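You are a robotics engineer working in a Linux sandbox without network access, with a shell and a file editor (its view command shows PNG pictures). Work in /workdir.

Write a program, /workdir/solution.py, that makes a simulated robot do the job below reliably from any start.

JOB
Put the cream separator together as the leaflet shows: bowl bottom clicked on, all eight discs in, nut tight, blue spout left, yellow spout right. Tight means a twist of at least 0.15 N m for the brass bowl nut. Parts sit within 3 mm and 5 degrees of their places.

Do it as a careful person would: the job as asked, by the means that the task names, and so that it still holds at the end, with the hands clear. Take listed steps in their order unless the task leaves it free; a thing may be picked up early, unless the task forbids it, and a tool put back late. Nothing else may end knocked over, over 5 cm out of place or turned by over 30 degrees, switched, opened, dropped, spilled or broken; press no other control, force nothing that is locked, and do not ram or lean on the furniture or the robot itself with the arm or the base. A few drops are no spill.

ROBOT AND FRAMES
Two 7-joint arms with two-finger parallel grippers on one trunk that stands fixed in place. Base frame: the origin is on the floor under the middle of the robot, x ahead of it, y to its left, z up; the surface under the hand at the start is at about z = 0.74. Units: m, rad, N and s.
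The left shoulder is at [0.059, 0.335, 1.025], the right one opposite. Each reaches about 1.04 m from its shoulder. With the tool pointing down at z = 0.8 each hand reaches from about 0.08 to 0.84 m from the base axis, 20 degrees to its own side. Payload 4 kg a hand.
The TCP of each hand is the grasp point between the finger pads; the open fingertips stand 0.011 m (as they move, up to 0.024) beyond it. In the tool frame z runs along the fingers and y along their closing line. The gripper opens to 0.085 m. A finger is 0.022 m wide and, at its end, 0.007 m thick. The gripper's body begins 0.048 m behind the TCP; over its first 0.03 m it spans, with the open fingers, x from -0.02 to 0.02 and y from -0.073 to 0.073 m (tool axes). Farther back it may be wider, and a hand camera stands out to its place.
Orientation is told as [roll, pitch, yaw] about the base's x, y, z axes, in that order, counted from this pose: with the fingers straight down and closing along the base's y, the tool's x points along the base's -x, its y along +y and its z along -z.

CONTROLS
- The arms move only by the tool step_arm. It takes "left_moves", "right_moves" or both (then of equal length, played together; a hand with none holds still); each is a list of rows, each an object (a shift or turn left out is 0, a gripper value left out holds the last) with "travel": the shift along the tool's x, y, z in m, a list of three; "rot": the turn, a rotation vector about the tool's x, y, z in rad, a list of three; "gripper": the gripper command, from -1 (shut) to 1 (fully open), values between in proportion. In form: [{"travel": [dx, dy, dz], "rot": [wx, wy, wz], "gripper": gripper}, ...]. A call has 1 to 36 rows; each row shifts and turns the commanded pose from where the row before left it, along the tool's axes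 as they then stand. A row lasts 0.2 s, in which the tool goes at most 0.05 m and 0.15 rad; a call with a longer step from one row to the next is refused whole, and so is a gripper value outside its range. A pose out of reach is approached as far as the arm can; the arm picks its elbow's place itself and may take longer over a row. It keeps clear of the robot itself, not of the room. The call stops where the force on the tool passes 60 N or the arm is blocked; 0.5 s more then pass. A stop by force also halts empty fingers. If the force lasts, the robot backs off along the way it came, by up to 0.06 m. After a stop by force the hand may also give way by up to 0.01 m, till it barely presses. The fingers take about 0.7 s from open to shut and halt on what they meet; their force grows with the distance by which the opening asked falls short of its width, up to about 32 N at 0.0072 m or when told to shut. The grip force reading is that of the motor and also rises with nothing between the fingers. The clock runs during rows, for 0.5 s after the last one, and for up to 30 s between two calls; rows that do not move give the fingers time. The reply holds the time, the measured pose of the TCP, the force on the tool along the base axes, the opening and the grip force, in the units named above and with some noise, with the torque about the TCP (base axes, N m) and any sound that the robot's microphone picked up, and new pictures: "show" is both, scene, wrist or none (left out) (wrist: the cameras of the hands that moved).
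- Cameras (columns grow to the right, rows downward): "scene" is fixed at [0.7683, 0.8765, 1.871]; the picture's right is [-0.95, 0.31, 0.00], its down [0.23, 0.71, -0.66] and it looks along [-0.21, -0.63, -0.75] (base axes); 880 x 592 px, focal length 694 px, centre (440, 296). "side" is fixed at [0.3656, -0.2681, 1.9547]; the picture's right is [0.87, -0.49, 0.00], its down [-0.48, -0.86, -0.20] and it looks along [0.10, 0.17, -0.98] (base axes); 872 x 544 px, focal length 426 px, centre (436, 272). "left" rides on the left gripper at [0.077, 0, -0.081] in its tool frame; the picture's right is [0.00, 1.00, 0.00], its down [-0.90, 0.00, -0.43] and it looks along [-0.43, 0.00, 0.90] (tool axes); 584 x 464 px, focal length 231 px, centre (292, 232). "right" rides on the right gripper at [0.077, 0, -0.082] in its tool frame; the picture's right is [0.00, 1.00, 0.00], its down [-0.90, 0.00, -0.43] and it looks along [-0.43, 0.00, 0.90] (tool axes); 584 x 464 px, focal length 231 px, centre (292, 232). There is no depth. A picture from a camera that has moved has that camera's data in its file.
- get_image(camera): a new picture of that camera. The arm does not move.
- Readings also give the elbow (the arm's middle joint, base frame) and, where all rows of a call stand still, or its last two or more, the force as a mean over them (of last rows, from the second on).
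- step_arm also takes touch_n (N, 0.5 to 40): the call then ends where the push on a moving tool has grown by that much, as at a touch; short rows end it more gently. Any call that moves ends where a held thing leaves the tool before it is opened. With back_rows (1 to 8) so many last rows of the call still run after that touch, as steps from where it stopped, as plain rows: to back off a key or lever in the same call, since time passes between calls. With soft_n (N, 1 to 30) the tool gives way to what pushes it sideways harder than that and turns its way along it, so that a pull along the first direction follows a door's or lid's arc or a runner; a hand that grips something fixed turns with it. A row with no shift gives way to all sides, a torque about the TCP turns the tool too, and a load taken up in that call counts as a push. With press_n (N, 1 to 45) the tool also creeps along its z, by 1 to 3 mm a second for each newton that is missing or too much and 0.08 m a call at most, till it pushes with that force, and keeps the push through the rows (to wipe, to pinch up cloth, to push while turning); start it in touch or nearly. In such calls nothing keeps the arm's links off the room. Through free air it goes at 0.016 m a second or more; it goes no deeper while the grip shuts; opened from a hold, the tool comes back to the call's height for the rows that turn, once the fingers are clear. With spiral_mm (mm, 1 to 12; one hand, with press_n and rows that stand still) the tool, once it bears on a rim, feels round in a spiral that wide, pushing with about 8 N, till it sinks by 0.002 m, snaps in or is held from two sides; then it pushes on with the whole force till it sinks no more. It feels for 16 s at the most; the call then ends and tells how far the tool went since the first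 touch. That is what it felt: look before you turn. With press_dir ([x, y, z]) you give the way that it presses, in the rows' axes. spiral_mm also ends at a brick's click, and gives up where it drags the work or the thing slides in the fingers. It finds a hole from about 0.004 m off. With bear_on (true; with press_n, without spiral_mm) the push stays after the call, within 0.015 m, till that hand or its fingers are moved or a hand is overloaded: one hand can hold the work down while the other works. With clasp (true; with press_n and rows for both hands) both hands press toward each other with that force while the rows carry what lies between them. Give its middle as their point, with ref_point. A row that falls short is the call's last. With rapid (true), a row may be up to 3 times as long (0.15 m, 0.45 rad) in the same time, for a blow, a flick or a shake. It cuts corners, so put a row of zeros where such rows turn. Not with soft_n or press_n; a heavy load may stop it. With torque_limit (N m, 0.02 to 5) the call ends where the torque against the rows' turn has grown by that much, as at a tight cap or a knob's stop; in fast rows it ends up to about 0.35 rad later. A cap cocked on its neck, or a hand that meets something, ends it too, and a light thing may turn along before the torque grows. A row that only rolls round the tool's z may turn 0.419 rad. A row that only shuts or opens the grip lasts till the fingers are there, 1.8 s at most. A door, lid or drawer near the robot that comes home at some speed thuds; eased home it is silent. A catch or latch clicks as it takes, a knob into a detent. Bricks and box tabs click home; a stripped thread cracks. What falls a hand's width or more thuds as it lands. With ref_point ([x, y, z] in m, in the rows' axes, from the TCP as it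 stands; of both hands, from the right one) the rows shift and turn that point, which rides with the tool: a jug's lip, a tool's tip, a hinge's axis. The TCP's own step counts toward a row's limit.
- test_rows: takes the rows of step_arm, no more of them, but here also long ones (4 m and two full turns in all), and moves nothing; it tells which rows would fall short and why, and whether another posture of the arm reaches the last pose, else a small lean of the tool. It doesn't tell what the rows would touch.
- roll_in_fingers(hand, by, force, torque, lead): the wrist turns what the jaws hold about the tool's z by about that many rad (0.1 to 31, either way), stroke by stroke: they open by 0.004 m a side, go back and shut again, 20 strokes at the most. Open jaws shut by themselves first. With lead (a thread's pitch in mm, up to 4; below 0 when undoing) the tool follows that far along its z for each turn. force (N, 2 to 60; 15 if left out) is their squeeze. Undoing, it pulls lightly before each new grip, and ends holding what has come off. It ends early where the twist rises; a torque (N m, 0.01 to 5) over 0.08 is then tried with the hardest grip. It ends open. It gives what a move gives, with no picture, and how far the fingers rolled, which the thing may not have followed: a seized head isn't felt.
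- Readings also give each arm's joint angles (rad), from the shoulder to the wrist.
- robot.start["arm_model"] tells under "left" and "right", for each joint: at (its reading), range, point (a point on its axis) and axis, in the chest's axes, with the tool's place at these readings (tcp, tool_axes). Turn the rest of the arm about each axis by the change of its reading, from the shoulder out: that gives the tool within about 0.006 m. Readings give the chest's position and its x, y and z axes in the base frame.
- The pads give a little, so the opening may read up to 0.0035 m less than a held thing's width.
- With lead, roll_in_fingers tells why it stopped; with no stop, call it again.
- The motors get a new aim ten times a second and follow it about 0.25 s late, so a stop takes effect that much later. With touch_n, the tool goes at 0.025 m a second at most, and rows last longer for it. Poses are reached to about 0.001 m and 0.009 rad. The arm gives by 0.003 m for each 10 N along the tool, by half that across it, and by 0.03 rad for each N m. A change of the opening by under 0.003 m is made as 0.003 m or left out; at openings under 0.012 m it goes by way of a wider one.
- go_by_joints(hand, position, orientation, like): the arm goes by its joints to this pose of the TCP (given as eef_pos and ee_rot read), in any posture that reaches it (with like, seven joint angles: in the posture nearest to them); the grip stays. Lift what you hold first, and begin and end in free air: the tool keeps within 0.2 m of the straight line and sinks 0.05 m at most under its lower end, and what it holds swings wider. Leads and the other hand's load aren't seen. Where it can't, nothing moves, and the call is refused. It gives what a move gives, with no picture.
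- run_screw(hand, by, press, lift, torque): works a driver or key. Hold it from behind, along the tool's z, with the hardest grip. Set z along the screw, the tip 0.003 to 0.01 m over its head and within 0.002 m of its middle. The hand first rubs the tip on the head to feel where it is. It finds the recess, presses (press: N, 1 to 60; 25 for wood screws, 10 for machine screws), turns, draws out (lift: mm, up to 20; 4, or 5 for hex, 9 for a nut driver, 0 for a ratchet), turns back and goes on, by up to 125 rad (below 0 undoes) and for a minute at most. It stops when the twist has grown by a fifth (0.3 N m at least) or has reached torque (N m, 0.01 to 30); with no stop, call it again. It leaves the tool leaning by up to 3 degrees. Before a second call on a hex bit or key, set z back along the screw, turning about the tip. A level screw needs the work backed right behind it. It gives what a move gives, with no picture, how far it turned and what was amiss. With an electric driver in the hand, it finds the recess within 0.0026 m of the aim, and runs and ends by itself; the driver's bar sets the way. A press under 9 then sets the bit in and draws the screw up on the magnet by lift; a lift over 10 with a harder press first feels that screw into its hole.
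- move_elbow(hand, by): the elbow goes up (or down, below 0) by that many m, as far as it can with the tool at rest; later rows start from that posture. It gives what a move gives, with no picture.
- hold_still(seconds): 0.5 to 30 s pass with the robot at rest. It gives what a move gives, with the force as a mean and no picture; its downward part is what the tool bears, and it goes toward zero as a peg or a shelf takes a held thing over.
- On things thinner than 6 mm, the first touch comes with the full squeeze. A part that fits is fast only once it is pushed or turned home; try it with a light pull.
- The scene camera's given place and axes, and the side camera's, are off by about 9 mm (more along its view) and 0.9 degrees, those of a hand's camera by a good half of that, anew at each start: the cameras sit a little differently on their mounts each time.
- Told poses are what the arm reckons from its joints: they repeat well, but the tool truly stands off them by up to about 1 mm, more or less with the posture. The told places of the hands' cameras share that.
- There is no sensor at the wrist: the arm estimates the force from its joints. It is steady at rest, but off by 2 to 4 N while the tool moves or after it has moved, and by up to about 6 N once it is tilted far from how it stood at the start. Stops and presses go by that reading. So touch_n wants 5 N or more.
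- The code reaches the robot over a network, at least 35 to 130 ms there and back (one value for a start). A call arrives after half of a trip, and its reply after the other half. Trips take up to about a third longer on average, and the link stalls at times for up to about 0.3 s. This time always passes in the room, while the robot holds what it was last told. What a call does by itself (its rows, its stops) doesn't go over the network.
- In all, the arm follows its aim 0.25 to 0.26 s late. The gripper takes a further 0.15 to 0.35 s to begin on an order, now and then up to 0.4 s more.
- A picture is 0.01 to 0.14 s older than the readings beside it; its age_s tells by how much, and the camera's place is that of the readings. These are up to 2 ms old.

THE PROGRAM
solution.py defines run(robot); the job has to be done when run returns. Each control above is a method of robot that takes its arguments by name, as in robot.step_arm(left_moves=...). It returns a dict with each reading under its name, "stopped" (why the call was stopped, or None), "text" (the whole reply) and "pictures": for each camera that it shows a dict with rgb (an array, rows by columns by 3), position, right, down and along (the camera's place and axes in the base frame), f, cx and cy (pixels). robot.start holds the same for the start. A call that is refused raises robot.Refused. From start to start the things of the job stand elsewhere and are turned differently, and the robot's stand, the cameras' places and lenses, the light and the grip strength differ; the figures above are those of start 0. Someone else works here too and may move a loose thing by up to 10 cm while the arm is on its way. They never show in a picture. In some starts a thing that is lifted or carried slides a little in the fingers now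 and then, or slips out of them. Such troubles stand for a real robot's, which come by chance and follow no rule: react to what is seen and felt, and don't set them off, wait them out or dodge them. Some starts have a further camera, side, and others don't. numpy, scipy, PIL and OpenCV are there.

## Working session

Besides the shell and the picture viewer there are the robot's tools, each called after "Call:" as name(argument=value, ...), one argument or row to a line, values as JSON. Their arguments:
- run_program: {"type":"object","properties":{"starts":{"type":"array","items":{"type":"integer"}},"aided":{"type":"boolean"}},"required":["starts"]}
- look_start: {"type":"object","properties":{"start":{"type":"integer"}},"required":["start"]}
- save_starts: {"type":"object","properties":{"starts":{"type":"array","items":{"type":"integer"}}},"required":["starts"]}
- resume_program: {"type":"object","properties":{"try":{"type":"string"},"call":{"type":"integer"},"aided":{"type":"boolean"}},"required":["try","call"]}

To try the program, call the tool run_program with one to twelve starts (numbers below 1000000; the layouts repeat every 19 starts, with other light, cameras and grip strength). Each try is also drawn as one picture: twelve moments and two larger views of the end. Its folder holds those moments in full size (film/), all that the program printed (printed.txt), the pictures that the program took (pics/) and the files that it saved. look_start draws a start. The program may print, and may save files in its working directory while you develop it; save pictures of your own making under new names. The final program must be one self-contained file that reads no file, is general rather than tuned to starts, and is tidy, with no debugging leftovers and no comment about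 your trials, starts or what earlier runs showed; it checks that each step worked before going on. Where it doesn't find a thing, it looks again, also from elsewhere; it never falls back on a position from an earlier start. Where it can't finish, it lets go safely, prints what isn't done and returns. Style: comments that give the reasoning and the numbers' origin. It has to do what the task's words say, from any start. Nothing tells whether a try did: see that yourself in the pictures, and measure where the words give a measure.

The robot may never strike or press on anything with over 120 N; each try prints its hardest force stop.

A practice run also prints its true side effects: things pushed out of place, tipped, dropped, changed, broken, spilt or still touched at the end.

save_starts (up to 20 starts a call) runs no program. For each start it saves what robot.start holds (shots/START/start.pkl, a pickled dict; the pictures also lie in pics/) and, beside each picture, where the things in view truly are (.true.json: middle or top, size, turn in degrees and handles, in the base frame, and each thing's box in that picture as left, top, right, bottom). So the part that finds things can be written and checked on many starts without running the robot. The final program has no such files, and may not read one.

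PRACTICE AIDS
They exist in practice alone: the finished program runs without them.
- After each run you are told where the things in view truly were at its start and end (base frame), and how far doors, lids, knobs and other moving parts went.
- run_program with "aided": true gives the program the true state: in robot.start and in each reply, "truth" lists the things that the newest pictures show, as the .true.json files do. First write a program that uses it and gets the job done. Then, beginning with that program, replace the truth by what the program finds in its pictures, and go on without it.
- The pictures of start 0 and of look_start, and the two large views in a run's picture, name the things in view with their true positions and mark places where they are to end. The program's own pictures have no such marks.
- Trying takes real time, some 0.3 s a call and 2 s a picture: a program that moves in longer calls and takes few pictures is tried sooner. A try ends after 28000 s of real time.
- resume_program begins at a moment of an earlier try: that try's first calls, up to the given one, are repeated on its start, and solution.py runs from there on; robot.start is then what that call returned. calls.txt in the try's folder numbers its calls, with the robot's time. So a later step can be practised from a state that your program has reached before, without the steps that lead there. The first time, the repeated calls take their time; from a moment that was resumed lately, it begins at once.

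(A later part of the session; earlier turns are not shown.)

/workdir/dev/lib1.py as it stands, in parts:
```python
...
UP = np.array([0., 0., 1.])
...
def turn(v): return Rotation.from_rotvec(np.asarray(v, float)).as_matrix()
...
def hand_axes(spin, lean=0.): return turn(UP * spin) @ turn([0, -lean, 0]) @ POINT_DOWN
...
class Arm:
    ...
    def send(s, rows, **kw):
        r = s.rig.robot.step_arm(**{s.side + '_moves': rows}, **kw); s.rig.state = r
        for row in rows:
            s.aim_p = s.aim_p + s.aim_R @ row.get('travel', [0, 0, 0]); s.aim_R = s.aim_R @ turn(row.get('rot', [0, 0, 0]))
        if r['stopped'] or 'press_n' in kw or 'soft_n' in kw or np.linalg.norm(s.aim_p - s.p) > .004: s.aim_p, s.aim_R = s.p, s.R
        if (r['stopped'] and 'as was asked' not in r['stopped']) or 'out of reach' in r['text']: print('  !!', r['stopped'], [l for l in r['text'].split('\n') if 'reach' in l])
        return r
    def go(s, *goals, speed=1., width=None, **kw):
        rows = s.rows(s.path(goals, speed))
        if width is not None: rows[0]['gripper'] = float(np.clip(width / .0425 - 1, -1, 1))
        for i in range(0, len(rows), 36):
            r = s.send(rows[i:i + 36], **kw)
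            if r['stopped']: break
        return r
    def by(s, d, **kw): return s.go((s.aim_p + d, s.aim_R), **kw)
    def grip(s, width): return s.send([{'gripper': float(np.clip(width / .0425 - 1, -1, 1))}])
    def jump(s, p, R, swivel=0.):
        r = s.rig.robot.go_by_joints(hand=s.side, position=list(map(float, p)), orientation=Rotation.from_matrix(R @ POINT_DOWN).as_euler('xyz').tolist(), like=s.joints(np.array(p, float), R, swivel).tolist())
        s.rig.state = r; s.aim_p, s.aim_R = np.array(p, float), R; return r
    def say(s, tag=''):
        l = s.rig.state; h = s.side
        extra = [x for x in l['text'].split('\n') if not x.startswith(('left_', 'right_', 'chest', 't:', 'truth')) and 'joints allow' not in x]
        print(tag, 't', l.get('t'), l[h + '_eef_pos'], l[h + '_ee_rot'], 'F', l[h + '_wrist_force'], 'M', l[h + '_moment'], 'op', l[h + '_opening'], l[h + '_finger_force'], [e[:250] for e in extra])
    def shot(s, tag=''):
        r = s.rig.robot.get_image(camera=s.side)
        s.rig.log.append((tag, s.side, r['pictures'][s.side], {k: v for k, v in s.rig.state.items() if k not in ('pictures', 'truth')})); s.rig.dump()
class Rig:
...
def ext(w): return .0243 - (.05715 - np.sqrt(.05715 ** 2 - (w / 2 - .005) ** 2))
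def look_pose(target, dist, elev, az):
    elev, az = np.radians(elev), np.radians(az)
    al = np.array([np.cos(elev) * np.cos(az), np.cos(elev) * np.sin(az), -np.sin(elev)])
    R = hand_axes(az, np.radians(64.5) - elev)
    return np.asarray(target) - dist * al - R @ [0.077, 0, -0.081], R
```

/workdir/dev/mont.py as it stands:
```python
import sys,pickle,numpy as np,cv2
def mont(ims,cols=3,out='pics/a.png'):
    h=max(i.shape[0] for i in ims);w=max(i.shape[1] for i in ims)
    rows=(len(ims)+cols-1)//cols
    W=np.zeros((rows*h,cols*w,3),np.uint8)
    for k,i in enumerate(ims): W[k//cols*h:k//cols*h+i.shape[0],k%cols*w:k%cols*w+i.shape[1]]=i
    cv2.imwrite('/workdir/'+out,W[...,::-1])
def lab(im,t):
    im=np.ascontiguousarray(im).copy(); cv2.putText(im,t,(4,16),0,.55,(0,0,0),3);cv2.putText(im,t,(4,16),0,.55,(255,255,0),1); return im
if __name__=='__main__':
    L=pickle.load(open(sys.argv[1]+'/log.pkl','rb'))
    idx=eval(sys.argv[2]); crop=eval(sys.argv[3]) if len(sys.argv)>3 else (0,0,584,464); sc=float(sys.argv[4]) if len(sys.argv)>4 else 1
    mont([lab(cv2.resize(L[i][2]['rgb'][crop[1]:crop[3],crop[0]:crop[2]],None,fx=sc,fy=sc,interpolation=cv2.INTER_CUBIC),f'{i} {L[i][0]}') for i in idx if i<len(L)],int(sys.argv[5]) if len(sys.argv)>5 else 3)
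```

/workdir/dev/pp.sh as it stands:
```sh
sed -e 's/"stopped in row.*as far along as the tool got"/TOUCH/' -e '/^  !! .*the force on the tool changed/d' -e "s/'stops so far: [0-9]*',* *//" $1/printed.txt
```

View /workdir/pics/a.png

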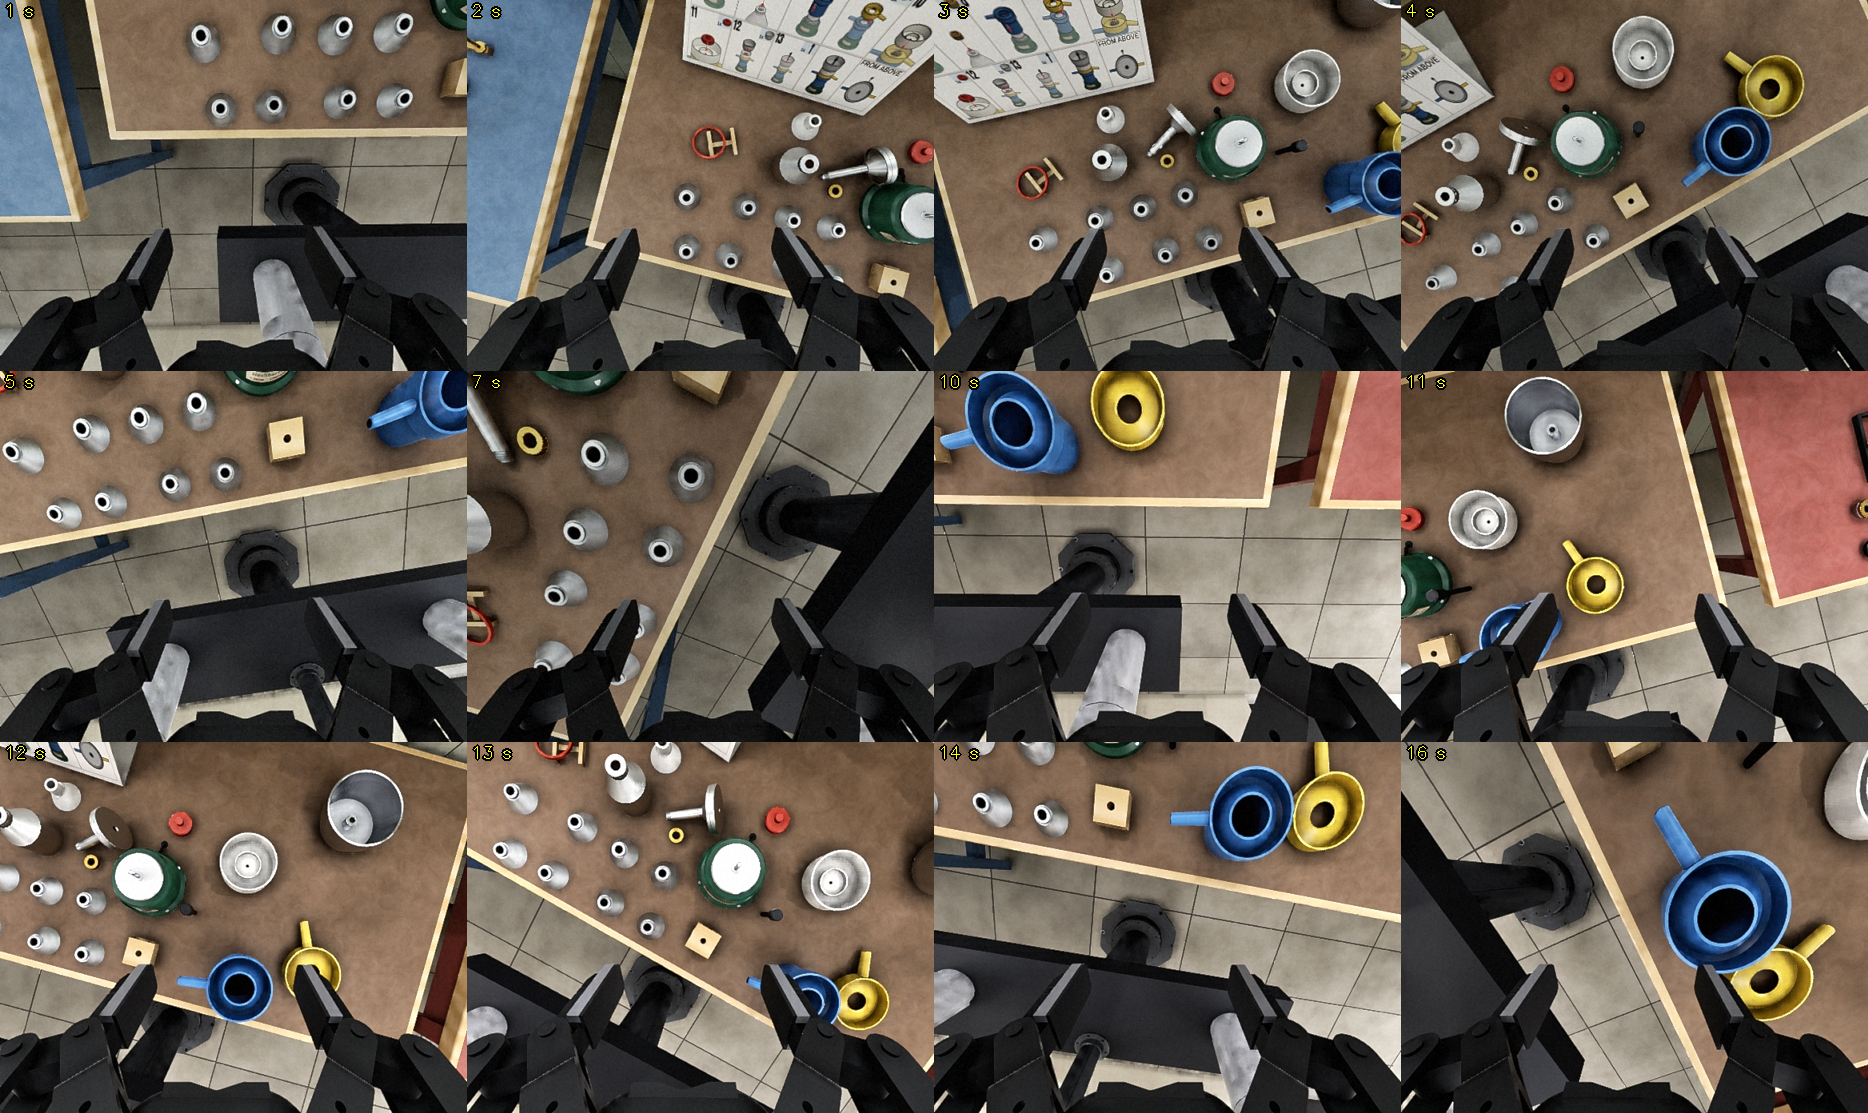

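```bash
cd /workdir; ls runs/006_start6; bash dev/pp.sh runs/006_start6 | cut -c1-260 | head -60; python3 -c "
import pickle;D,O=pickle.load(open('dev/cal6b.pkl','rb'));print(D,O.round(4).tolist())"
```

```text
calls.txt
film
film.png
log.pkl
pics
printed.txt
solution.py
bottom shut t 22.3 [0.5801, 0.1281, 0.8388] [-0.002, 0.0, 3.138] F [0.3, 0.5, 1.2] M [0.01, -0.02, 0.08] op 0.0156 38.7 []
over 0.0988 t 26.1 [0.4879, -0.0308, 0.9394] [0.0, 0.002, 3.14] F [0.0, 1.5, -0.6] M [-0.12, -0.01, -0.04] op 0.0156 39.0 []
touch t 28.5 [0.488, -0.0312, 0.9069] [-0.002, 0.0, 3.138] F [-1.2, 1.8, -1.0] M [-0.21, -0.38, -0.02] op 0.0156 38.8 [TOUCH]
spiral15 t 45.8 [0.4882, -0.0294, 0.9065] [0.007, 0.004, 3.131] F [-1.4, -1.8, 6.0] M [-0.16, -0.17, -0.08] op 0.0156 38.5 ['the left tool went since the first touch: [-0.0001, 0.0016, -0.0003]']
press30 t 48.0 [0.489, -0.0304, 0.9017] [0.01, 0.012, 3.131] F [-4.7, 0.2, 26.6] M [0.12, 0.07, -0.09] op 0.0156 38.9 ['heard: snap']
press45 t 50.2 [0.4917, -0.0306, 0.8709] [0.007, 0.014, 3.133] F [-1.5, 1.4, 30.6] M [-0.1, 0.3, 0.04] op 0.0156 39.0 []
ring touch [0.49759548 0.4435     0.76546087] t 62.8 [0.4993, 0.4436, 0.7646] [-0.005, 0.787, 3.134] F [1.6, 0.1, 1.2] M [-0.12, 0.28, -0.01] op 0.0199 0.2 [TOUCH]
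ring shut t 64.7 [0.5004, 0.4439, 0.7648] [-0.005, 0.785, 3.135] F [0.3, 0.7, 1.4] M [-0.25, 0.11, -0.12] op 0.0041 35.0 []
  !! stopped in row 1 (left hand): the arm was blocked (arm near the robot's body); the commanded pose is now the measured one []
ring low t 73.8 [0.4829, -0.0647, 0.9509] [0.007, 0.782, -3.137] F [1.1, 0.7, -0.3] M [-0.08, 0.23, -0.04] op 0.0041 35.3 ["stopped in row 1 (left hand): the arm was blocked (arm near the robot's body); the commanded pose is now the measured one"]
  !! stopped in row 1 (left hand): the arm was blocked (arm near the robot's body); the commanded pose is now the measured one []
ring touch [-0.0066 -0.0341  0.0248] t 74.8 [0.4831, -0.0649, 0.9506] [0.007, 0.782, -3.137] F [-0.1, 0.9, 0.2] M [-0.06, 0.08, -0.1] op 0.0041 34.5 ["stopped in row 1 (left hand): the arm was blocked (arm near the robot's body); the commanded pose is now the 
disc0 shut t 85.0 [0.3603, 0.0457, 0.7857] [0.002, 0.0, 3.142] F [-1.7, 0.6, 1.7] M [-0.19, -0.2, -0.16] op 0.0259 38.5 []
disc0 touch foot 0.0835 t 93.4 [0.4874, -0.0305, 0.8692] [0.0, 0.0, -3.14] F [-0.5, 1.3, 2.9] M [-0.02, -0.16, 0.05] op 0.0259 38.7 [TOUCH]
 t 96.1 [0.4878, -0.0306, 0.9493] [0.002, 0.002, -3.14] F [-1.2, 1.3, 1.2] M [0.0, -0.16, -0.15] op 0.0396 0.1 []
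disc1 shut t 103.5 [0.3899, 0.1792, 0.7857] [0.002, -0.002, 3.142] F [-1.4, 0.7, 0.6] M [-0.17, -0.29, -0.13] op 0.024 38.9 []
disc1 touch foot 0.0891 t 112.0 [0.4883, -0.0309, 0.8748] [0.0, 0.0, -3.14] F [0.5, 0.8, 2.0] M [0.0, 0.19, -0.11] op 0.024 39.0 [TOUCH]
 t 114.2 [0.4882, -0.0311, 0.9546] [0.002, 0.0, -3.141] F [-1.1, -0.4, -0.9] M [0.09, -0.4, -0.2] op 0.0401 0.1 []
disc2 shut t 121.7 [0.3021, 0.1898, 0.7862] [0.0, -0.002, 3.142] F [-0.4, 0.6, 0.2] M [-0.09, -0.1, -0.12] op 0.0259 39.0 []
disc2 touch foot 0.0946 t 130.3 [0.4885, -0.031, 0.8808] [0.0, -0.002, -3.14] F [-0.1, 0.9, 0.9] M [0.04, -0.22, 0.01] op 0.0259 38.3 [TOUCH]
 t 133.2 [0.4884, -0.0317, 0.9598] [0.0, -0.002, -3.14] F [-1.1, 1.2, -2.0] M [-0.21, -0.23, -0.05] op 0.0408 0.2 []
disc3 shut t 141.0 [0.2595, 0.0999, 0.7857] [0.0, -0.001, 3.142] F [-1.3, -0.5, 1.4] M [0.07, -0.33, 0.07] op 0.024 39.2 []
disc3 touch foot 0.1004 t 149.9 [0.4881, -0.0311, 0.8861] [0.002, 0.0, 3.133] F [0.0, 0.2, 1.2] M [0.17, 0.15, 0.06] op 0.024 38.2 [TOUCH]
 t 152.2 [0.4875, -0.031, 0.9663] [0.002, 0.002, 3.134] F [-0.3, 0.2, -0.9] M [-0.05, -0.13, -0.14] op 0.0401 0.0 []
disc4 shut t 160.3 [0.3892, 0.2887, 0.7865] [-0.002, 0.002, -3.135] F [0.7, 0.7, 1.4] M [-0.16, 0.12, -0.01] op 0.0259 39.0 []
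disc4 touch foot 0.1529 t 166.9 [0.4882, -0.0309, 0.9394] [-0.002, 0.002, -3.142] F [-1.4, 0.2, 1.2] M [-0.07, -0.29, -0.04] op 0.0259 38.4 [TOUCH]
 t 169.9 [0.488, -0.0318, 1.0197] [-0.002, 0.002, -3.14] F [-0.6, 1.4, -1.3] M [-0.08, -0.08, 0.0] op 0.0396 0.0 []
disc5 shut t 178.3 [0.3061, 0.2921, 0.7868] [0.0, 0.0, -3.135] F [0.4, 1.7, 1.9] M [-0.16, 0.02, -0.08] op 0.0257 38.9 []
disc5 touch foot 0.1530 t 186.7 [0.4878, -0.0309, 0.9398] [-0.002, 0.002, -3.14] F [-0.2, 1.2, -0.7] M [-0.23, -0.09, -0.12] op 0.0257 39.2 [TOUCH]
 t 189.0 [0.4878, -0.0317, 1.02] [-0.002, 0.003, -3.14] F [-0.6, -0.8, -0.2] M [0.29, -0.05, 0.1] op 0.0403 0.0 []
disc6 shut t 196.7 [0.4034, 0.3717, 0.7861] [0.002, 0.0, -3.142] F [-0.8, 2.5, -0.8] M [-0.55, -0.18, -0.02] op 0.0259 38.9 []
disc6 touch foot 0.1552 t 203.4 [0.4884, -0.0313, 0.9413] [-0.002, 0.0, -3.14] F [-1.3, 1.9, 0.7] M [-0.13, -0.22, 0.09] op 0.0259 39.0 [TOUCH]
 t 205.8 [0.4885, -0.0314, 1.0217] [-0.002, 0.0, -3.14] F [-0.3, 0.8, 0.2] M [-0.21, -0.11, -0.01] op 0.0396 0.1 []
disc7 shut t 213.9 [0.3138, 0.4236, 0.7857] [0.002, 0.0, 3.14] F [-0.7, 1.0, 0.4] M [-0.07, -0.25, -0.08] op 0.0257 39.7 []
disc7 touch foot 0.1530 t 222.7 [0.4875, -0.0306, 0.9387] [0.0, -0.002, -3.14] F [0.8, 1.3, 1.7] M [-0.21, 0.22, 0.2] op 0.0257 38.6 [TOUCH]
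 t 225.0 [0.4877, -0.0311, 1.0188] [0.001, -0.002, -3.14] F [-1.4, -0.8, 1.5] M [0.17, -0.16, 0.01] op 0.0403 0.0 []
disc8 shut t 232.4 [0.5783, 0.2346, 0.7877] [0.002, 0.001, -3.141] F [-0.7, 0.6, 0.3] M [0.08, -0.17, -0.01] op 0.0259 39.0 []
disc8 touch foot 0.1497 t 238.7 [0.4889, -0.031, 0.9374] [0.003, 0.0, 3.142] F [-0.6, 1.0, -0.6] M [-0.09, -0.15, -0.04] op 0.0259 38.7 [TOUCH]
 t 240.9 [0.4885, -0.0318, 1.0181] [0.004, 0.002, -3.141] F [-0.8, -0.1, -0.2] M [0.0, -0.25, -0.07] op 0.0396 0.1 []
hood shut t 247.8 [0.4924, 0.2338, 0.8433] [-0.002, 0.0, 3.138] F [-0.1, 2.1, 0.5] M [-0.16, 0.03, 0.04] op 0.0336 38.8 []
hood touch foot 0.0854 t 255.3 [0.4878, -0.0308, 0.9287] [0.0, 0.002, 3.14] F [-0.9, 0.9, 2.0] M [-0.18, -0.28, 0.11] op 0.0336 39.2 [TOUCH]
{'left': array([ 1.53878348e-03, -1.46837612e-03,  1.80458022e-03,  1.99718619e-03,
        6.48738126e-03,  1.10296324e-03, -2.16511497e-03, -1.02219168e-03,
        7.60249058e-08, -1.54633607e-08]), 'right': array([ 1.41893986e-03,  4.57191593e-03,  2.71153361e-03,  9.17346039e-04,
       -5.66864701e-03, -1.04444960e-03, -8.73910550e-03,  3.51233553e-03,
       -5.90038204e-08, -1.58597387e-08])} [[0.2586, 0.0993], [0.3009, 0.1894], [0.3061, 0.292], [0.3134, 0.4231], [0.3609, 0.045], [0.3887, 0.1779], [0.3899, 0.2887], [0.4045, 0.3732], [0.6137, -0.2078], [0.587, -0.447], [0.507, 0.478], [0.4882, -0.031], [0.4923, 0.2341], [0.577, 0.236]]
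```

```bash
cd /workdir; sed -n '/^def run/,$p' runs/006_start6/solution.py | head -70
```

```text
def run(robot):
    g = Rig(robot); L, R = g.left, g.right
    D = np.radians
    C = np.array([.4882, -.0309])
    R.jump([.4, -.4, 1.1], hand_axes(D(-120)))
    L.jump([.4, .4, 1.1], hand_axes(D(-120)))
    Rg = hand_axes(D(180))
    R.go(look_pose(np.r_[C, .86], .2, 15, -170 + 360)) if 0 else R.go(look_pose(np.r_[C, .87], .22, 20, 100))
    def pick(A, name, c, top, wid, depth, opn, Rg):
        p = np.r_[c, .74 + top - depth + ext(wid)]
        A.go((np.r_[A.p[:2], 1.04], A.R), (np.r_[p[:2], 1.04], Rg), (p + [0, 0, .05], Rg), width=opn)
        A.go((p, Rg), touch_n=8); A.grip(0); A.say(name + ' shut')
        h = A.p[2] - .74
        A.go((np.r_[p[:2], 1.04], Rg), (np.r_[C, 1.04], Rg))
        return h
    h = pick(L, 'bottom', [.5800, .1281], .11, .016, .035, .04, Rg)
    L.go((np.r_[C, .84 + h], Rg)); L.say(f'over {h}'); R.shot('over'); L.shot('over')
    L.by([0, 0, -.04], touch_n=6); L.say('touch'); R.shot('touch')
    L.send([{}] * 5, press_n=15, spiral_mm=4); L.say('spiral15'); R.shot('spiral')
    L.send([{}] * 8, press_n=30); L.say('press30')
    L.send([{}] * 8, press_n=45); L.say('press45'); R.shot('pressed'); L.shot('pressed')
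    L.grip(.04); L.by([0, 0, .1]); L.shot('bottom on')
    # ring
    Rr = hand_axes(D(180), D(-45))
    corner = np.array([.011, 0, .0243]) * [-1, 1, 1]
    p = np.array([.507, .478, .7405]) + Rr[:, 1] * .0345 - Rr @ corner
    L.go((np.r_[L.p[:2], 1.04], L.R), (np.r_[p[:2], 1.0], Rr), (p + [0, 0, .05], Rr), width=.02); L.shot('ring pre')
    L.go((p - [0, 0, .003], Rr), touch_n=5); L.say(f'ring touch {p}'); L.by([0, 0, .0005]); L.grip(0); L.say('ring shut'); L.shot('ring shut')
    off = L.p - [.507, .478, .74]
    L.by([0, 0, .26]); L.shot('ring up')
    L.go((np.r_[C, 1.0] + off, Rr), (np.r_[C, .93] + off, Rr)); R.shot('ring over'); L.shot('ring over')
    L.go((np.r_[C, .83] + off, Rr), touch_n=6); L.say('ring low'); R.shot('ring low'); L.shot('ring low')
    L.go((np.r_[C, .815] + off, Rr), touch_n=5); L.say(f'ring touch {off}'); R.shot('ring touch'); L.shot('ring touch')
    L.grip(.012); L.shot('ring open'); L.by([0, 0, .02]); L.by([-.04, 0, .1]); L.shot('ring done'); R.shot('ring done')
    DS = [[.3605, .0455], [.389, .179], [.301, .1895], [.259, .0995], [.390, .2895], [.307, .293], [.4045, .3735], [.314, .424]]
    for i, c in enumerate(DS + [[.577, .2355]]):
        h = pick(L, f'disc{i}', c, *((.026, .026, .0035) if i < 8 else (.036, .026, .011)), .04, Rg)
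        L.go((np.r_[C, .92 + h], Rg))
        L.go((np.r_[C, .81 + h], Rg), touch_n=6); L.say(f'disc{i} touch foot {L.p[2] - h - .74:.4f}')
        if i in (0, 7): R.shot(f'disc{i} held'); L.shot(f'disc{i} held')
        L.grip(.04); L.by([0, 0, .08]); L.say()
        if i in (0, 1, 4, 7, 8): R.shot(f'disc{i}')
        if i in (0, 7, 8): L.shot(f'disc{i}')
    h = pick(L, 'hood', [.4925, .2345], .088, .034, .008, .05, Rg)
    L.go((np.r_[C, .89 + h], Rg))
    L.go((np.r_[C, .80 + h], Rg), touch_n=8); L.say(f'hood touch foot {L.p[2] - h - .74:.4f}')
    L.grip(.05); L.by([0, 0, .06]); L.shot('hood'); R.shot('hood')
    L.go(([.477, .12, .95], Rg)); L.shot('nut')
```

```bash
cd /workdir; cat > dev/exp.py <<'E'
import cv2
D = np.radians
C = np.array([.4882, -.0309]); Rg = hand_axes(D(180))
def pick(A, name, c, top, wid, depth, opn, Rg, h=1.04):
    p = np.r_[c, .74 + top - depth + ext(wid)]
    A.go((np.r_[A.p[:2], h], A.R), (np.r_[p[:2], h], Rg), (p + [0, 0, .05], Rg), width=opn)
    A.go((p, Rg), touch_n=8); A.grip(0); A.say(name + ' shut')
    off = A.p - np.r_[c, .74]
    A.go((np.r_[p[:2], h], Rg))
    return off
E
cat dev/lib1.py dev/exp.py > solution.py; cat >> solution.py <<'E'
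def run(robot):
    g = Rig(robot); L, R = g.left, g.right
    R.jump([.4, -.4, 1.1], hand_axes(D(-120)))
    L.jump([.4, .4, 1.1], hand_axes(D(-120)))
    R.go(look_pose(np.r_[C, .87], .20, 20, 70))
    off = pick(L, 'bottom', [.5800, .1281], .11, .016, .035, .04, Rg)
    L.go((np.r_[C, .9]+off, Rg),(np.r_[C, .84]+off, Rg))
    L.by([0, 0, -.04], touch_n=6); L.say('touch')
    L.grip(.04); L.by([0, 0, .045]); L.grip(0)
    L.by([0,0,-.03],touch_n=6); L.say('top touch'); R.shot('top touch')
    for f in (15,25,35,45):
        L.send([{}] * 6, press_n=f); L.say(f'press {f}')
    L.by([0,0,.02]); L.by([0,0,-.03],touch_n=6); L.say('top touch'); L.by([0,0,.03])
    b=D(45)
    Rr = hand_axes(D(180), -b)
    corner = np.array([-.011, 0, .0243])
    p = np.array([.507, .478, .7415]) + Rr[:, 1] * .0345 - Rr @ corner
    L.go((np.r_[L.p[:2], 1.04], L.R), (np.r_[p[:2], 1.0], Rr), (p + [0, 0, .05], Rr), width=.02)
    L.go((p, Rr), touch_n=5); L.grip(0); L.say('ring shut'); L.shot('ring shut')
    off = L.p - [.507, .478, .74]
    L.by([0, 0, .22]); L.shot('ring up')
    Z=turn(UP*D(-40)); Rr=Z@Rr; off=Z@off
    L.go((np.r_[C, .94] + off, Rr)); R.shot('ring over'); L.shot('ring over')
    L.go((np.r_[C, .86] + off, Rr), touch_n=6); L.say('ring low'); R.shot('ring low'); L.shot('ring low')
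    L.go((np.r_[C, .812] + off, Rr), touch_n=5); L.say(f'ring touch {L.p-off}'); R.shot('ring touch'); L.shot('ring touch')
    L.by([0,0,.001]); L.grip(.012); L.shot('ring open'); R.shot('ring open'); L.by([0, 0, .01]); L.by(-.06*Rr[:,2]); L.by([0,0,.1]); L.shot('ring done'); R.shot('ring done')
    DS = [[.3605, .0455], [.389, .179], [.301, .1895], [.259, .0995], [.390, .2895], [.307, .293], [.4045, .3735], [.314, .424]]
    for i, c in enumerate(DS + [[.577, .2355]]):
        off = pick(L, f'disc{i}', c, *((.026, .026, .0035) if i < 8 else (.036, .026, .011)), .04, Rg,.98)
        e=[[0,0],[.002,0],[0,.002],[-.002,0],[.001,.001],[.003,0],[0,-.003],[0,0],[.002,0]][i]
        L.go((np.r_[C, .93] + off, Rg),(np.r_[C+e, .92] + off, Rg))
        L.go((np.r_[C+e, .81] + off, Rg), touch_n=8,soft_n=2); L.say(f'disc{i} touch foot {(L.p - off - np.r_[C,.74]).round(4)}')
        if L.p[2]-off[2]-.74>.145:
            if i==1: R.shot('stuck'); L.shot('stuck')
            t=g.state['t']; L.send([{}]*2,press_n=8,spiral_mm=4); L.say(f'  spiral {(L.p - off - np.r_[C,.74]).round(4)}')
            L.go((np.r_[L.p[:2], .81+off[2]], Rg), touch_n=8,soft_n=2); L.say(f'  disc{i} touch foot {(L.p - off - np.r_[C,.74]).round(4)}')
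        L.grip(.04); L.by([0, 0, .08])
    off = pick(L, 'hood', [.4925, .2345], .088, .034, .008, .05, Rg)
    L.go((np.r_[C, .93] + off, Rg),(np.r_[C, .89] + off, Rg))
    L.go((np.r_[C, .80] + off, Rg), touch_n=8,soft_n=2); L.say(f'hood touch foot {(L.p - off - np.r_[C,.74]).round(4)}')
    L.grip(.05); L.by([0, 0, .06]); L.shot('hood'); R.shot('hood')
    L.go(([.477, .0888, .98], Rg),([.477, .0888, .82], Rg)); L.shot('nut')
E
```

```text
(no output)
```

Call:
run_program(
  starts=[6],
  aided=true,
)

```text
start 6: the program ran to its end; ended at 329 s after 141 calls; force stops 0; side effects: none; picture: runs/009_start6/film.png
truly, at the start (base frame, m): red rubber ring middle [0.507, 0.478, 0.742], turned -77.0 degrees; separator disc middle [0.259, 0.1, 0.753], turned 23.0 degrees; separator disc middle [0.301, 0.19, 0.753], turned -87.0 degrees; separator disc middle [0.307, 0.293, 0.753], turned -96.0 degrees; separator disc middle [0.314, 0.424, 0.753], turned 82.0 degrees; separator disc middle [0.361, 0.046, 0.753], turned -90.0 degrees; separator disc middle [0.389, 0.179, 0.753], turned -113.0 degrees; separator disc middle [0.39, 0.29, 0.753], turned -90.0 degrees; separator disc middle [0.405, 0.374, 0.753], turned -90.0 degrees; white top disc middle [0.577, 0.236, 0.758], turned -86.0 degrees; separator bowl hood middle [0.493, 0.235, 0.784], turned -90.0 degrees; blue skim spout middle [0.365, -0.243, 0.786], turned 70.0 degrees; yellow cream spout middle [0.388, -0.5, 0.756], turned 76.0 degrees; white float chamber middle [0.613, -0.207, 0.76], turned 116.0 degrees; red float middle [0.674, -0.05, 0.75], turned 120.0 degrees; steel milk tank middle [0.587, -0.447, 0.773], turned 57.0 degrees
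truly, at the end (base frame, m): red rubber ring middle [0.487, -0.03, 0.817], turned -120.0 degrees; separator disc middle [0.488, -0.03, 0.842], turned 23.0 degrees; separator disc middle [0.488, -0.03, 0.836], turned -88.0 degrees; separator disc middle [0.353, 0.222, 0.753], turned -100.0 degrees; separator disc middle [0.488, -0.03, 0.86], turned 80.0 degrees; separator disc middle [0.361, 0.046, 0.753], turned -90.0 degrees; separator disc middle [0.488, -0.03, 0.83], turned -111.0 degrees; separator disc middle [0.489, -0.03, 0.848], turned -90.0 degrees; separator disc middle [0.488, -0.03, 0.854], turned -90.0 degrees; white top disc middle [0.488, -0.03, 0.871], turned -86.0 degrees; separator bowl hood middle [0.489, -0.03, 0.865], turned -88.0 degrees; blue skim spout middle [0.365, -0.243, 0.786], turned 70.0 degrees; yellow cream spout middle [0.388, -0.5, 0.756], turned 76.0 degrees; white float chamber middle [0.613, -0.207, 0.76], turned 116.0 degrees; red float middle [0.674, -0.05, 0.75], turned 120.0 degrees; steel milk tank middle [0.587, -0.447, 0.773], turned 57.0 degrees
ded pose is now the measured one']
  disc6 touch foot [-1.40e-03  1.00e-04  1.01e-01] t 263.4 [0.4871, -0.0309, 0.887] [-0.003, 0.007, -3.141] F [-1.6, 0.5, 1.5] M [0.0, -0.33, 0.09] op 0.0259 38.5 ["stopped in row 1 (left hand): the force on the tool changed by as much as was asked; the commanded pose now lies on the row's line, as far along as the tool got"]
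disc7 shut t 273.7 [0.3142, 0.4232, 0.7856] [0.001, 0.003, 3.142] F [-0.7, 0.7, 4.0] M [0.13, -0.19, -0.08] op 0.0257 38.8 []
disc7 touch foot [-0.0009  0.0005  0.1072] t 282.1 [0.4875, -0.0312, 0.8928] [-0.01, 0.024, -3.14] F [-0.5, 1.3, 3.9] M [-0.13, -0.08, 0.0] op 0.0257 38.7 ["stopped in row 3 (left hand): the force on the tool changed by as much as was asked; the commanded pose now lies on the row's line, as far along as the tool got"]
disc8 shut t 291.8 [0.5769, 0.2355, 0.7892] [0.0, -0.002, 3.14] F [-0.2, -0.4, 2.9] M [0.1, -0.15, 0.06] op 0.0259 38.4 []
disc8 touch foot [ 0.0014 -0.0006  0.1565] t 297.6 [0.4895, -0.0315, 0.9457] [0.0, 0.009, 3.135] F [-0.6, -0.8, 1.1] M [0.2, -0.33, -0.02] op 0.0259 39.0 ["stopped in row 1 (left hand): the force on the tool changed by as much as was asked; the commanded pose now lies on the row's line, as far along as the tool got"]
  !! stopped in row 2 (left hand): it sank and bears again, or is held from two sides; the commanded pose is now the measured one []
  spiral [-0.0011 -0.0002  0.1127] t 305.6 [0.487, -0.0311, 0.9019] [-0.002, 0.017, 3.14] F [1.1, -0.4, 3.6] M [0.06, 0.06, -0.04] op 0.0259 38.9 ['the left tool went since the first touch: [-0.0029, 0.0008, -0.044]', 'stopped in row 2 (left hand): it sank and bears again, or is held from two sides; the commanded pose is now the measured one']
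  disc8 touch foot [-0.0011 -0.0003  0.1127] t 306.6 [0.487, -0.0312, 0.9019] [-0.002, 0.017, 3.14] F [-0.4, -0.1, 3.7] M [0.09, -0.19, -0.02] op 0.0259 39.1 ["stopped in row 1 (left hand): the force on the tool changed by as much as was asked; the commanded pose now lies on the row's line, as far along as the tool got"]
hood shut t 316.4 [0.4927, 0.2344, 0.8413] [0.003, 0.005, 3.136] F [-0.4, 1.6, -0.1] M [-0.29, -0.19, -0.13] op 0.0336 39.3 []
hood touch foot [-0.0009  0.0004  0.0806] t 324.4 [0.4875, -0.0306, 0.9219] [0.009, 0.028, -3.117] F [-0.5, 0.8, 2.1] M [0.07, -0.07, 0.12] op 0.0336 38.7 ["stopped in row 2 (left hand): the force on the tool changed by as much as was asked; the commanded pose now lies on the row's line, as far along as the tool got"]
```

```bash
cd /workdir; sed -i 's/"stopped in row.*as far along as the tool got"/TOUCH/' runs/009_start6/printed.txt; grep -v '!!' runs/009_start6/printed.txt | sed -e "s/'stopped in row.*one'/STOP/" -e 's/M \[[^]]*\]//' | cut -c1-220 | head -32; python3 dev/mont.py runs/009_start6 "[2,5,6,7,8,10,11,12,13,14,15,17]" "(140,60,444,380)" 1.2 6; tail -3 runs/009_start6/calls.txt
```

```text
bottom shut t 22.9 [0.58, 0.1283, 0.8389] [0.003, -0.002, 3.138] F [-0.9, 0.4, 1.7]  op 0.0156 38.3 []
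touch t 28.6 [0.4882, -0.0309, 0.9069] [0.0, 0.0, 3.14] F [0.5, 0.4, 0.1]  op 0.0156 39.1 [TOUCH]
top touch t 33.5 [0.4886, -0.0312, 0.9421] [0.0, 0.0, 3.14] F [-1.0, 0.8, 1.8]  op 0.0 29.0 [TOUCH]
press 15 t 35.4 [0.4891, -0.0315, 0.9418] [0.005, 0.004, 3.14] F [-3.2, 2.9, 14.8]  op 0.0 28.3 []
press 25 t 37.1 [0.4887, -0.0313, 0.9407] [0.007, 0.007, 3.14] F [-3.6, 4.7, 25.7]  op 0.0 28.9 ['heard: snap']
press 35 t 38.9 [0.4887, -0.0313, 0.9407] [0.009, 0.008, 3.14] F [-5.8, 6.9, 34.7]  op 0.0 28.5 []
press 45 t 40.7 [0.4886, -0.0312, 0.9407] [0.011, 0.011, 3.14] F [-8.3, 9.5, 45.2]  op 0.0 29.1 []
top touch t 42.5 [0.4887, -0.0305, 0.941] [0.004, 0.002, 3.14] F [0.0, 0.4, 1.4]  op 0.0 30.7 [TOUCH]
ring shut t 53.7 [0.4962, 0.4433, 0.7675] [-0.005, 0.784, 3.138] F [-0.6, 0.8, -1.4]  op 0.0041 35.2 []
ring low t 64.9 [0.4575, -0.0511, 0.8865] [-0.002, 0.785, 2.445] F [-1.0, 1.4, 1.0]  op 0.0041 35.1 []
ring touch [ 0.48737801 -0.03146036  0.8175    ] t 67.7 [0.4568, -0.0511, 0.845] [0.0, 0.789, 2.447] F [-2.0, 2.0, 2.2]  op 0.0041 34.9 [TOUCH]
disc0 shut t 82.8 [0.3617, 0.0455, 0.7899] [0.0, -0.003, 3.138] F [-1.9, 0.0, 5.6]  op 0.0 28.7 []
disc0 touch foot [-0.      0.0007  0.1512] t 87.8 [0.4894, -0.0302, 0.9411] [0.0, 0.0, 3.14] F [0.9, 0.7, 2.4]  op 0.0 29.3 [TOUCH]
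  spiral [-0.0019 -0.0045  0.1512] t 104.9 [0.4875, -0.0354, 0.9411] [0.002, 0.01, -3.142] F [6.0, 2.8, 7.3]  op 0.0 31.2 ['the left tool went since the first touch: [-0.0021, -0.0051, 0.0]']
  disc0 touch foot [-0.0021 -0.0044  0.1513] t 105.8 [0.4873, -0.0353, 0.9412] [0.0, 0.012, -3.142] F [0.7, 0.7, 1.5]  op 0.0 31.5 [TOUCH]
disc1 shut t 116.7 [0.3886, 0.179, 0.786] [0.0, -0.002, 3.14] F [0.3, 0.1, 0.5]  op 0.024 38.9 []
disc1 touch foot [0.0005 0.0005 0.1537] t 122.4 [0.4883, -0.0304, 0.9397] [0.009, -0.025, 3.14] F [-2.3, 1.1, -0.6]  op 0.024 38.9 [TOUCH]
  spiral [-0.0005  0.0005  0.0831] t 144.3 [0.4873, -0.0304, 0.8691] [0.0, -0.033, -3.107] F [8.1, -2.5, 7.3]  op 0.024 39.2 ['the left tool went since the first touch: [-0.0006, 0.0006, 0.0001]']
  disc1 touch foot [0.0004 0.0006 0.0831] t 145.3 [0.4882, -0.0303, 0.8691] [0.005, -0.019, -3.114] F [0.6, 0.9, 1.5]  op 0.024 39.1 [TOUCH]
disc2 shut t 156.2 [0.3, 0.1882, 0.7872] [-0.002, 0.0, 3.142] F [-1.2, 0.9, 0.1]  op 0.0259 39.2 []
disc2 touch foot [-0.0004  0.0018  0.0832] t 165.5 [0.4868, -0.0304, 0.8704] [0.0, -0.04, 3.118] F [0.1, -0.3, 1.8]  op 0.0259 38.9 [TOUCH]
disc3 shut t 175.1 [0.2598, 0.0992, 0.787] [0.0, -0.003, 3.14] F [0.2, 0.8, -0.7]  op 0.024 39.3 []
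disc3 touch foot [0.     0.0022 0.0894] t 183.3 [0.489, -0.029, 0.8764] [0.042, -0.01, -3.135] F [-0.9, -0.9, 1.1]  op 0.024 39.3 [TOUCH]
disc4 shut t 194.0 [0.3897, 0.2895, 0.7866] [0.005, -0.003, -3.14] F [-1.2, 0.5, 2.3]  op 0.0259 38.3 []
disc4 touch foot [0.0005 0.0016 0.0954] t 202.5 [0.4884, -0.0293, 0.882] [0.047, -0.038, -3.14] F [-0.6, 1.9, 1.3]  op 0.0259 38.8 [TOUCH]
disc5 shut t 212.9 [0.3062, 0.2927, 0.7855] [0.001, -0.004, 3.14] F [0.1, 2.0, 1.5]  op 0.0 30.9 []
disc5 touch foot [1.900e-03 1.000e-04 1.556e-01] t 219.8 [0.4893, -0.0311, 0.9411] [0.012, 0.005, -3.142] F [-1.0, 1.4, 1.1]  op 0.0 31.9 [TOUCH]
  spiral [ 0.0006 -0.      0.1557] t 237.0 [0.488, -0.0312, 0.9412] [0.019, 0.014, -3.14] F [2.8, -0.2, 7.2]  op 0.0 31.3 ['the left tool went since the first touch: [-0.0013, 0.0002, 0.0]']
  disc5 touch foot [ 0.0004 -0.      0.1557] t 238.0 [0.4878, -0.0312, 0.9412] [0.019, 0.016, -3.14] F [-2.1, 0.3, -1.1]  op 0.0 31.3 [TOUCH]
disc6 shut t 249.1 [0.4048, 0.3734, 0.786] [0.002, 0.005, 3.14] F [1.5, 0.9, 1.7]  op 0.0259 38.6 []
disc6 touch foot [ 0.     -0.0022  0.1563] t 255.3 [0.4885, -0.0332, 0.9423] [0.0, 0.0, -3.142] F [-1.0, 1.0, 1.1]  op 0.0259 39.0 [TOUCH]
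  spiral [-1.500e-03  1.000e-04  1.011e-01] t 262.4 [0.487, -0.0309, 0.8871] [-0.003, 0.009, -3.14] F [-1.6, 0.2, 1.5]  op 0.0259 38.9 ['the left tool went since the first touch: [-0.0014, 0.0022, -0.0553]', STOP]
139 326.8 s get_image
140 328.9 s step_arm
141 329.0 s get_image
```

View /workdir/pics/a.png

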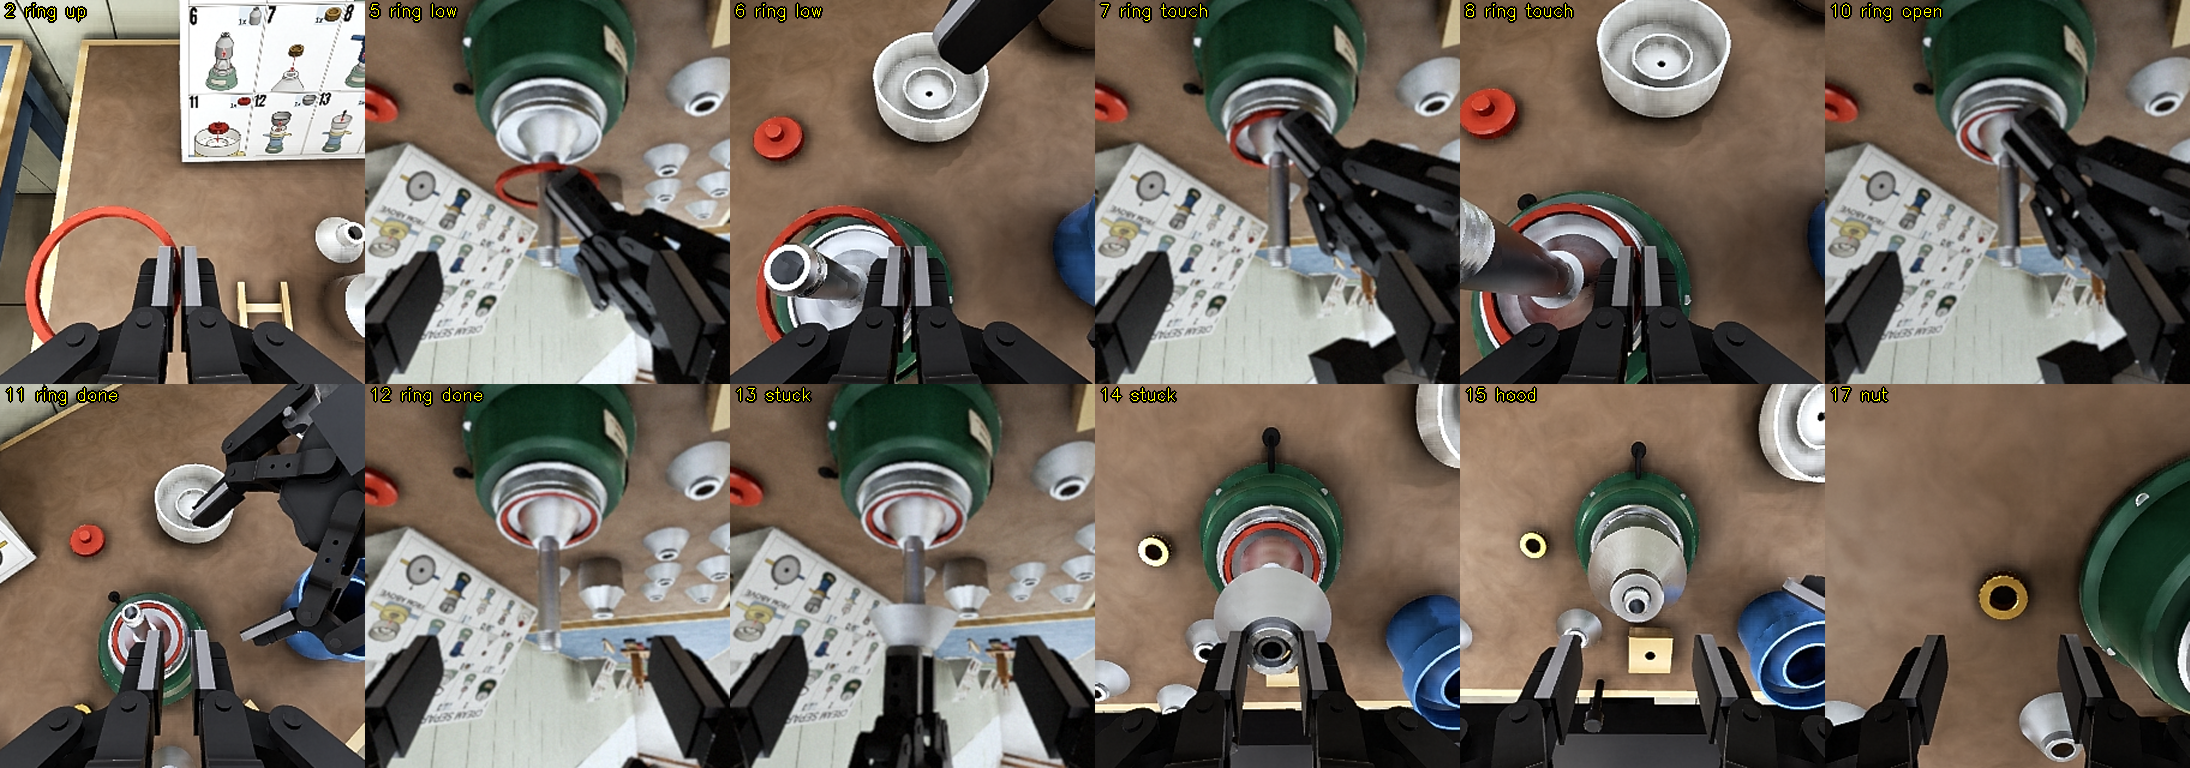

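```bash
cd /workdir
sed -i 's/extra = \[x for x in l\[.text.\].split(.\\n.) if not/extra = [x.replace("the force on the tool changed by as much as was asked; the commanded pose now lies on the row'"'"'s line, as far along as the tool got","TOUCH").replace("; the commanded pose is now the measured one","") for x in l["text"].split("\\n") if not/' dev/lib1.py; grep -n "extra =" dev/lib1.py | cut -c1-100
cat dev/lib1.py dev/exp.py > solution.py; cat >> solution.py <<'E'
def run(robot):
    g = Rig(robot); L, R = g.left, g.right
    C=np.array([.488,-.0305])
    p=np.r_[.4771,.0888,.7415+ext(.03)]
    L.go((p,Rg),width=.045); L.grip(0); L.say('nut shut'); off=L.p-[.4771,.0888,.74]
    L.by([0,0,.21]); L.shot('nut held')
    L.go((np.r_[C,.93]+off,Rg)); R.shot('over'); L.shot('over')
    L.go((np.r_[C,.90]+off,Rg),touch_n=6); L.say(f'touch {L.p-off}'); R.shot('touch'); L.shot('touch')
    for k in range(4):
        r=robot.roll_in_fingers(hand='left',by=4,force=15,torque=.25,lead=1.5); g.state=r; L.say(f'roll {L.p-off}'); R.shot('roll'); L.shot('roll')
E
```

```text
84:        extra = [x.replace("the force on the tool changed by as much as was asked; the commanded 
```

Call:
resume_program(
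  try="009_start6",
  call=141,
  aided=true,
)

```text
start 6: the program ran to its end; ended at 427 s after 22 calls; force stops 0; side effects: none; picture: runs/010_start6/film.png
truly, at the start (base frame, m): red rubber ring middle [0.507, 0.478, 0.742], turned -77.0 degrees; separator disc middle [0.259, 0.1, 0.753], turned 23.0 degrees; separator disc middle [0.301, 0.19, 0.753], turned -87.0 degrees; separator disc middle [0.307, 0.293, 0.753], turned -96.0 degrees; separator disc middle [0.314, 0.424, 0.753], turned 82.0 degrees; separator disc middle [0.361, 0.046, 0.753], turned -90.0 degrees; separator disc middle [0.389, 0.179, 0.753], turned -113.0 degrees; separator disc middle [0.39, 0.29, 0.753], turned -90.0 degrees; separator disc middle [0.405, 0.374, 0.753], turned -90.0 degrees; white top disc middle [0.577, 0.236, 0.758], turned -86.0 degrees; separator bowl hood middle [0.493, 0.235, 0.784], turned -90.0 degrees; blue skim spout middle [0.365, -0.243, 0.786], turned 70.0 degrees; yellow cream spout middle [0.388, -0.5, 0.756], turned 76.0 degrees; white float chamber middle [0.613, -0.207, 0.76], turned 116.0 degrees; red float middle [0.674, -0.05, 0.75], turned 120.0 degrees; steel milk tank middle [0.587, -0.447, 0.773], turned 57.0 degrees
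truly, at the end (base frame, m): red rubber ring middle [0.487, -0.03, 0.817], turned -120.0 degrees; separator disc middle [0.488, -0.03, 0.842], turned 23.0 degrees; separator disc middle [0.488, -0.03, 0.836], turned -88.0 degrees; separator disc middle [0.353, 0.222, 0.753], turned -100.0 degrees; separator disc middle [0.488, -0.03, 0.86], turned 80.0 degrees; separator disc middle [0.361, 0.046, 0.753], turned -90.0 degrees; separator disc middle [0.488, -0.03, 0.83], turned -111.0 degrees; separator disc middle [0.489, -0.03, 0.848], turned -90.0 degrees; separator disc middle [0.488, -0.03, 0.854], turned -90.0 degrees; white top disc middle [0.488, -0.03, 0.871], turned -86.0 degrees; separator bowl hood middle [0.489, -0.03, 0.865], turned -88.0 degrees; blue skim spout middle [0.365, -0.243, 0.786], turned 70.0 degrees; yellow cream spout middle [0.388, -0.5, 0.756], turned 76.0 degrees; white float chamber middle [0.613, -0.207, 0.76], turned 116.0 degrees; red float middle [0.674, -0.05, 0.75], turned 120.0 degrees; steel milk tank middle [0.587, -0.447, 0.773], turned 57.0 degrees
nut shut t 331.6 [0.4775, 0.0886, 0.7653] [0.0, -0.002, 3.141] F [-0.1, 0.4, 1.4] M [0.04, -0.06, 0.03] op 0.03 38.5 []
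touch [ 0.487  -0.0303  0.9164] t 336.3 [0.4874, -0.0305, 0.9417] [0.0, -0.002, 3.141] F [-3.6, 0.0, 1.2] M [0.03, -0.21, -0.08] op 0.03 38.7 ['stopped in row 1 (left hand): TOUCH']
roll [ 0.4869 -0.0301  0.9162] t 355.4 [0.4873, -0.0303, 0.9415] [0.002, -0.002, 2.302] F [1.0, 0.2, 0.7] M [-0.03, 0.26, 0.03] op 0.0449 0.2 ['fingers rolled: 3.997', 'strokes: 2']
roll [ 0.4871 -0.0303  0.9155] t 385.4 [0.4875, -0.0305, 0.9408] [-0.012, 0.0, -1.696] F [-0.8, 2.3, 0.4] M [-0.29, -0.25, 0.02] op 0.0449 0.0 ['fingers rolled: 3.997', 'strokes: 3']
roll [ 0.4872 -0.0305  0.9156] t 406.0 [0.4876, -0.0307, 0.9409] [-0.014, -0.009, -2.539] F [-1.1, 1.0, 1.0] M [-0.13, -0.1, -0.03] op 0.0449 0.0 ['fingers rolled: 3.997', 'strokes: 3']
roll [ 0.4872 -0.0306  0.915 ] t 426.4 [0.4876, -0.0308, 0.9403] [-0.007, -0.018, 2.91] F [0.0, 1.7, 2.2] M [-0.34, 0.06, -0.11] op 0.0449 0.0 ['fingers rolled: 3.997', 'strokes: 3']
```

```bash
cd /workdir; python3 dev/mont.py runs/010_start6 "[0,2,4,6,8,10,12]" "(212,200,372,380)" 2 7; cp pics/a.png pics/b.png; python3 dev/mont.py runs/010_start6 "[1,3,5,7,9,11]" "(222,170,362,330)" 2.6 6; python3 -c "
import cv2,numpy as np
a=cv2.imread('pics/a.png');b=cv2.imread('pics/b.png');w=min(a.shape[1],b.shape[1]);cv2.imwrite('pics/a.png',np.r_[a[:,:w],b[:,:w]])"; cat runs/010_start6/calls.txt | tail -22 | grep -v image
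```

```text
142 330.0 s step_arm
143 331.6 s step_arm
144 333.4 s step_arm
146 334.6 s step_arm
149 336.3 s step_arm
152 355.4 s roll_in_fingers
155 385.4 s roll_in_fingers
158 406.0 s roll_in_fingers
161 426.4 s roll_in_fingers
```

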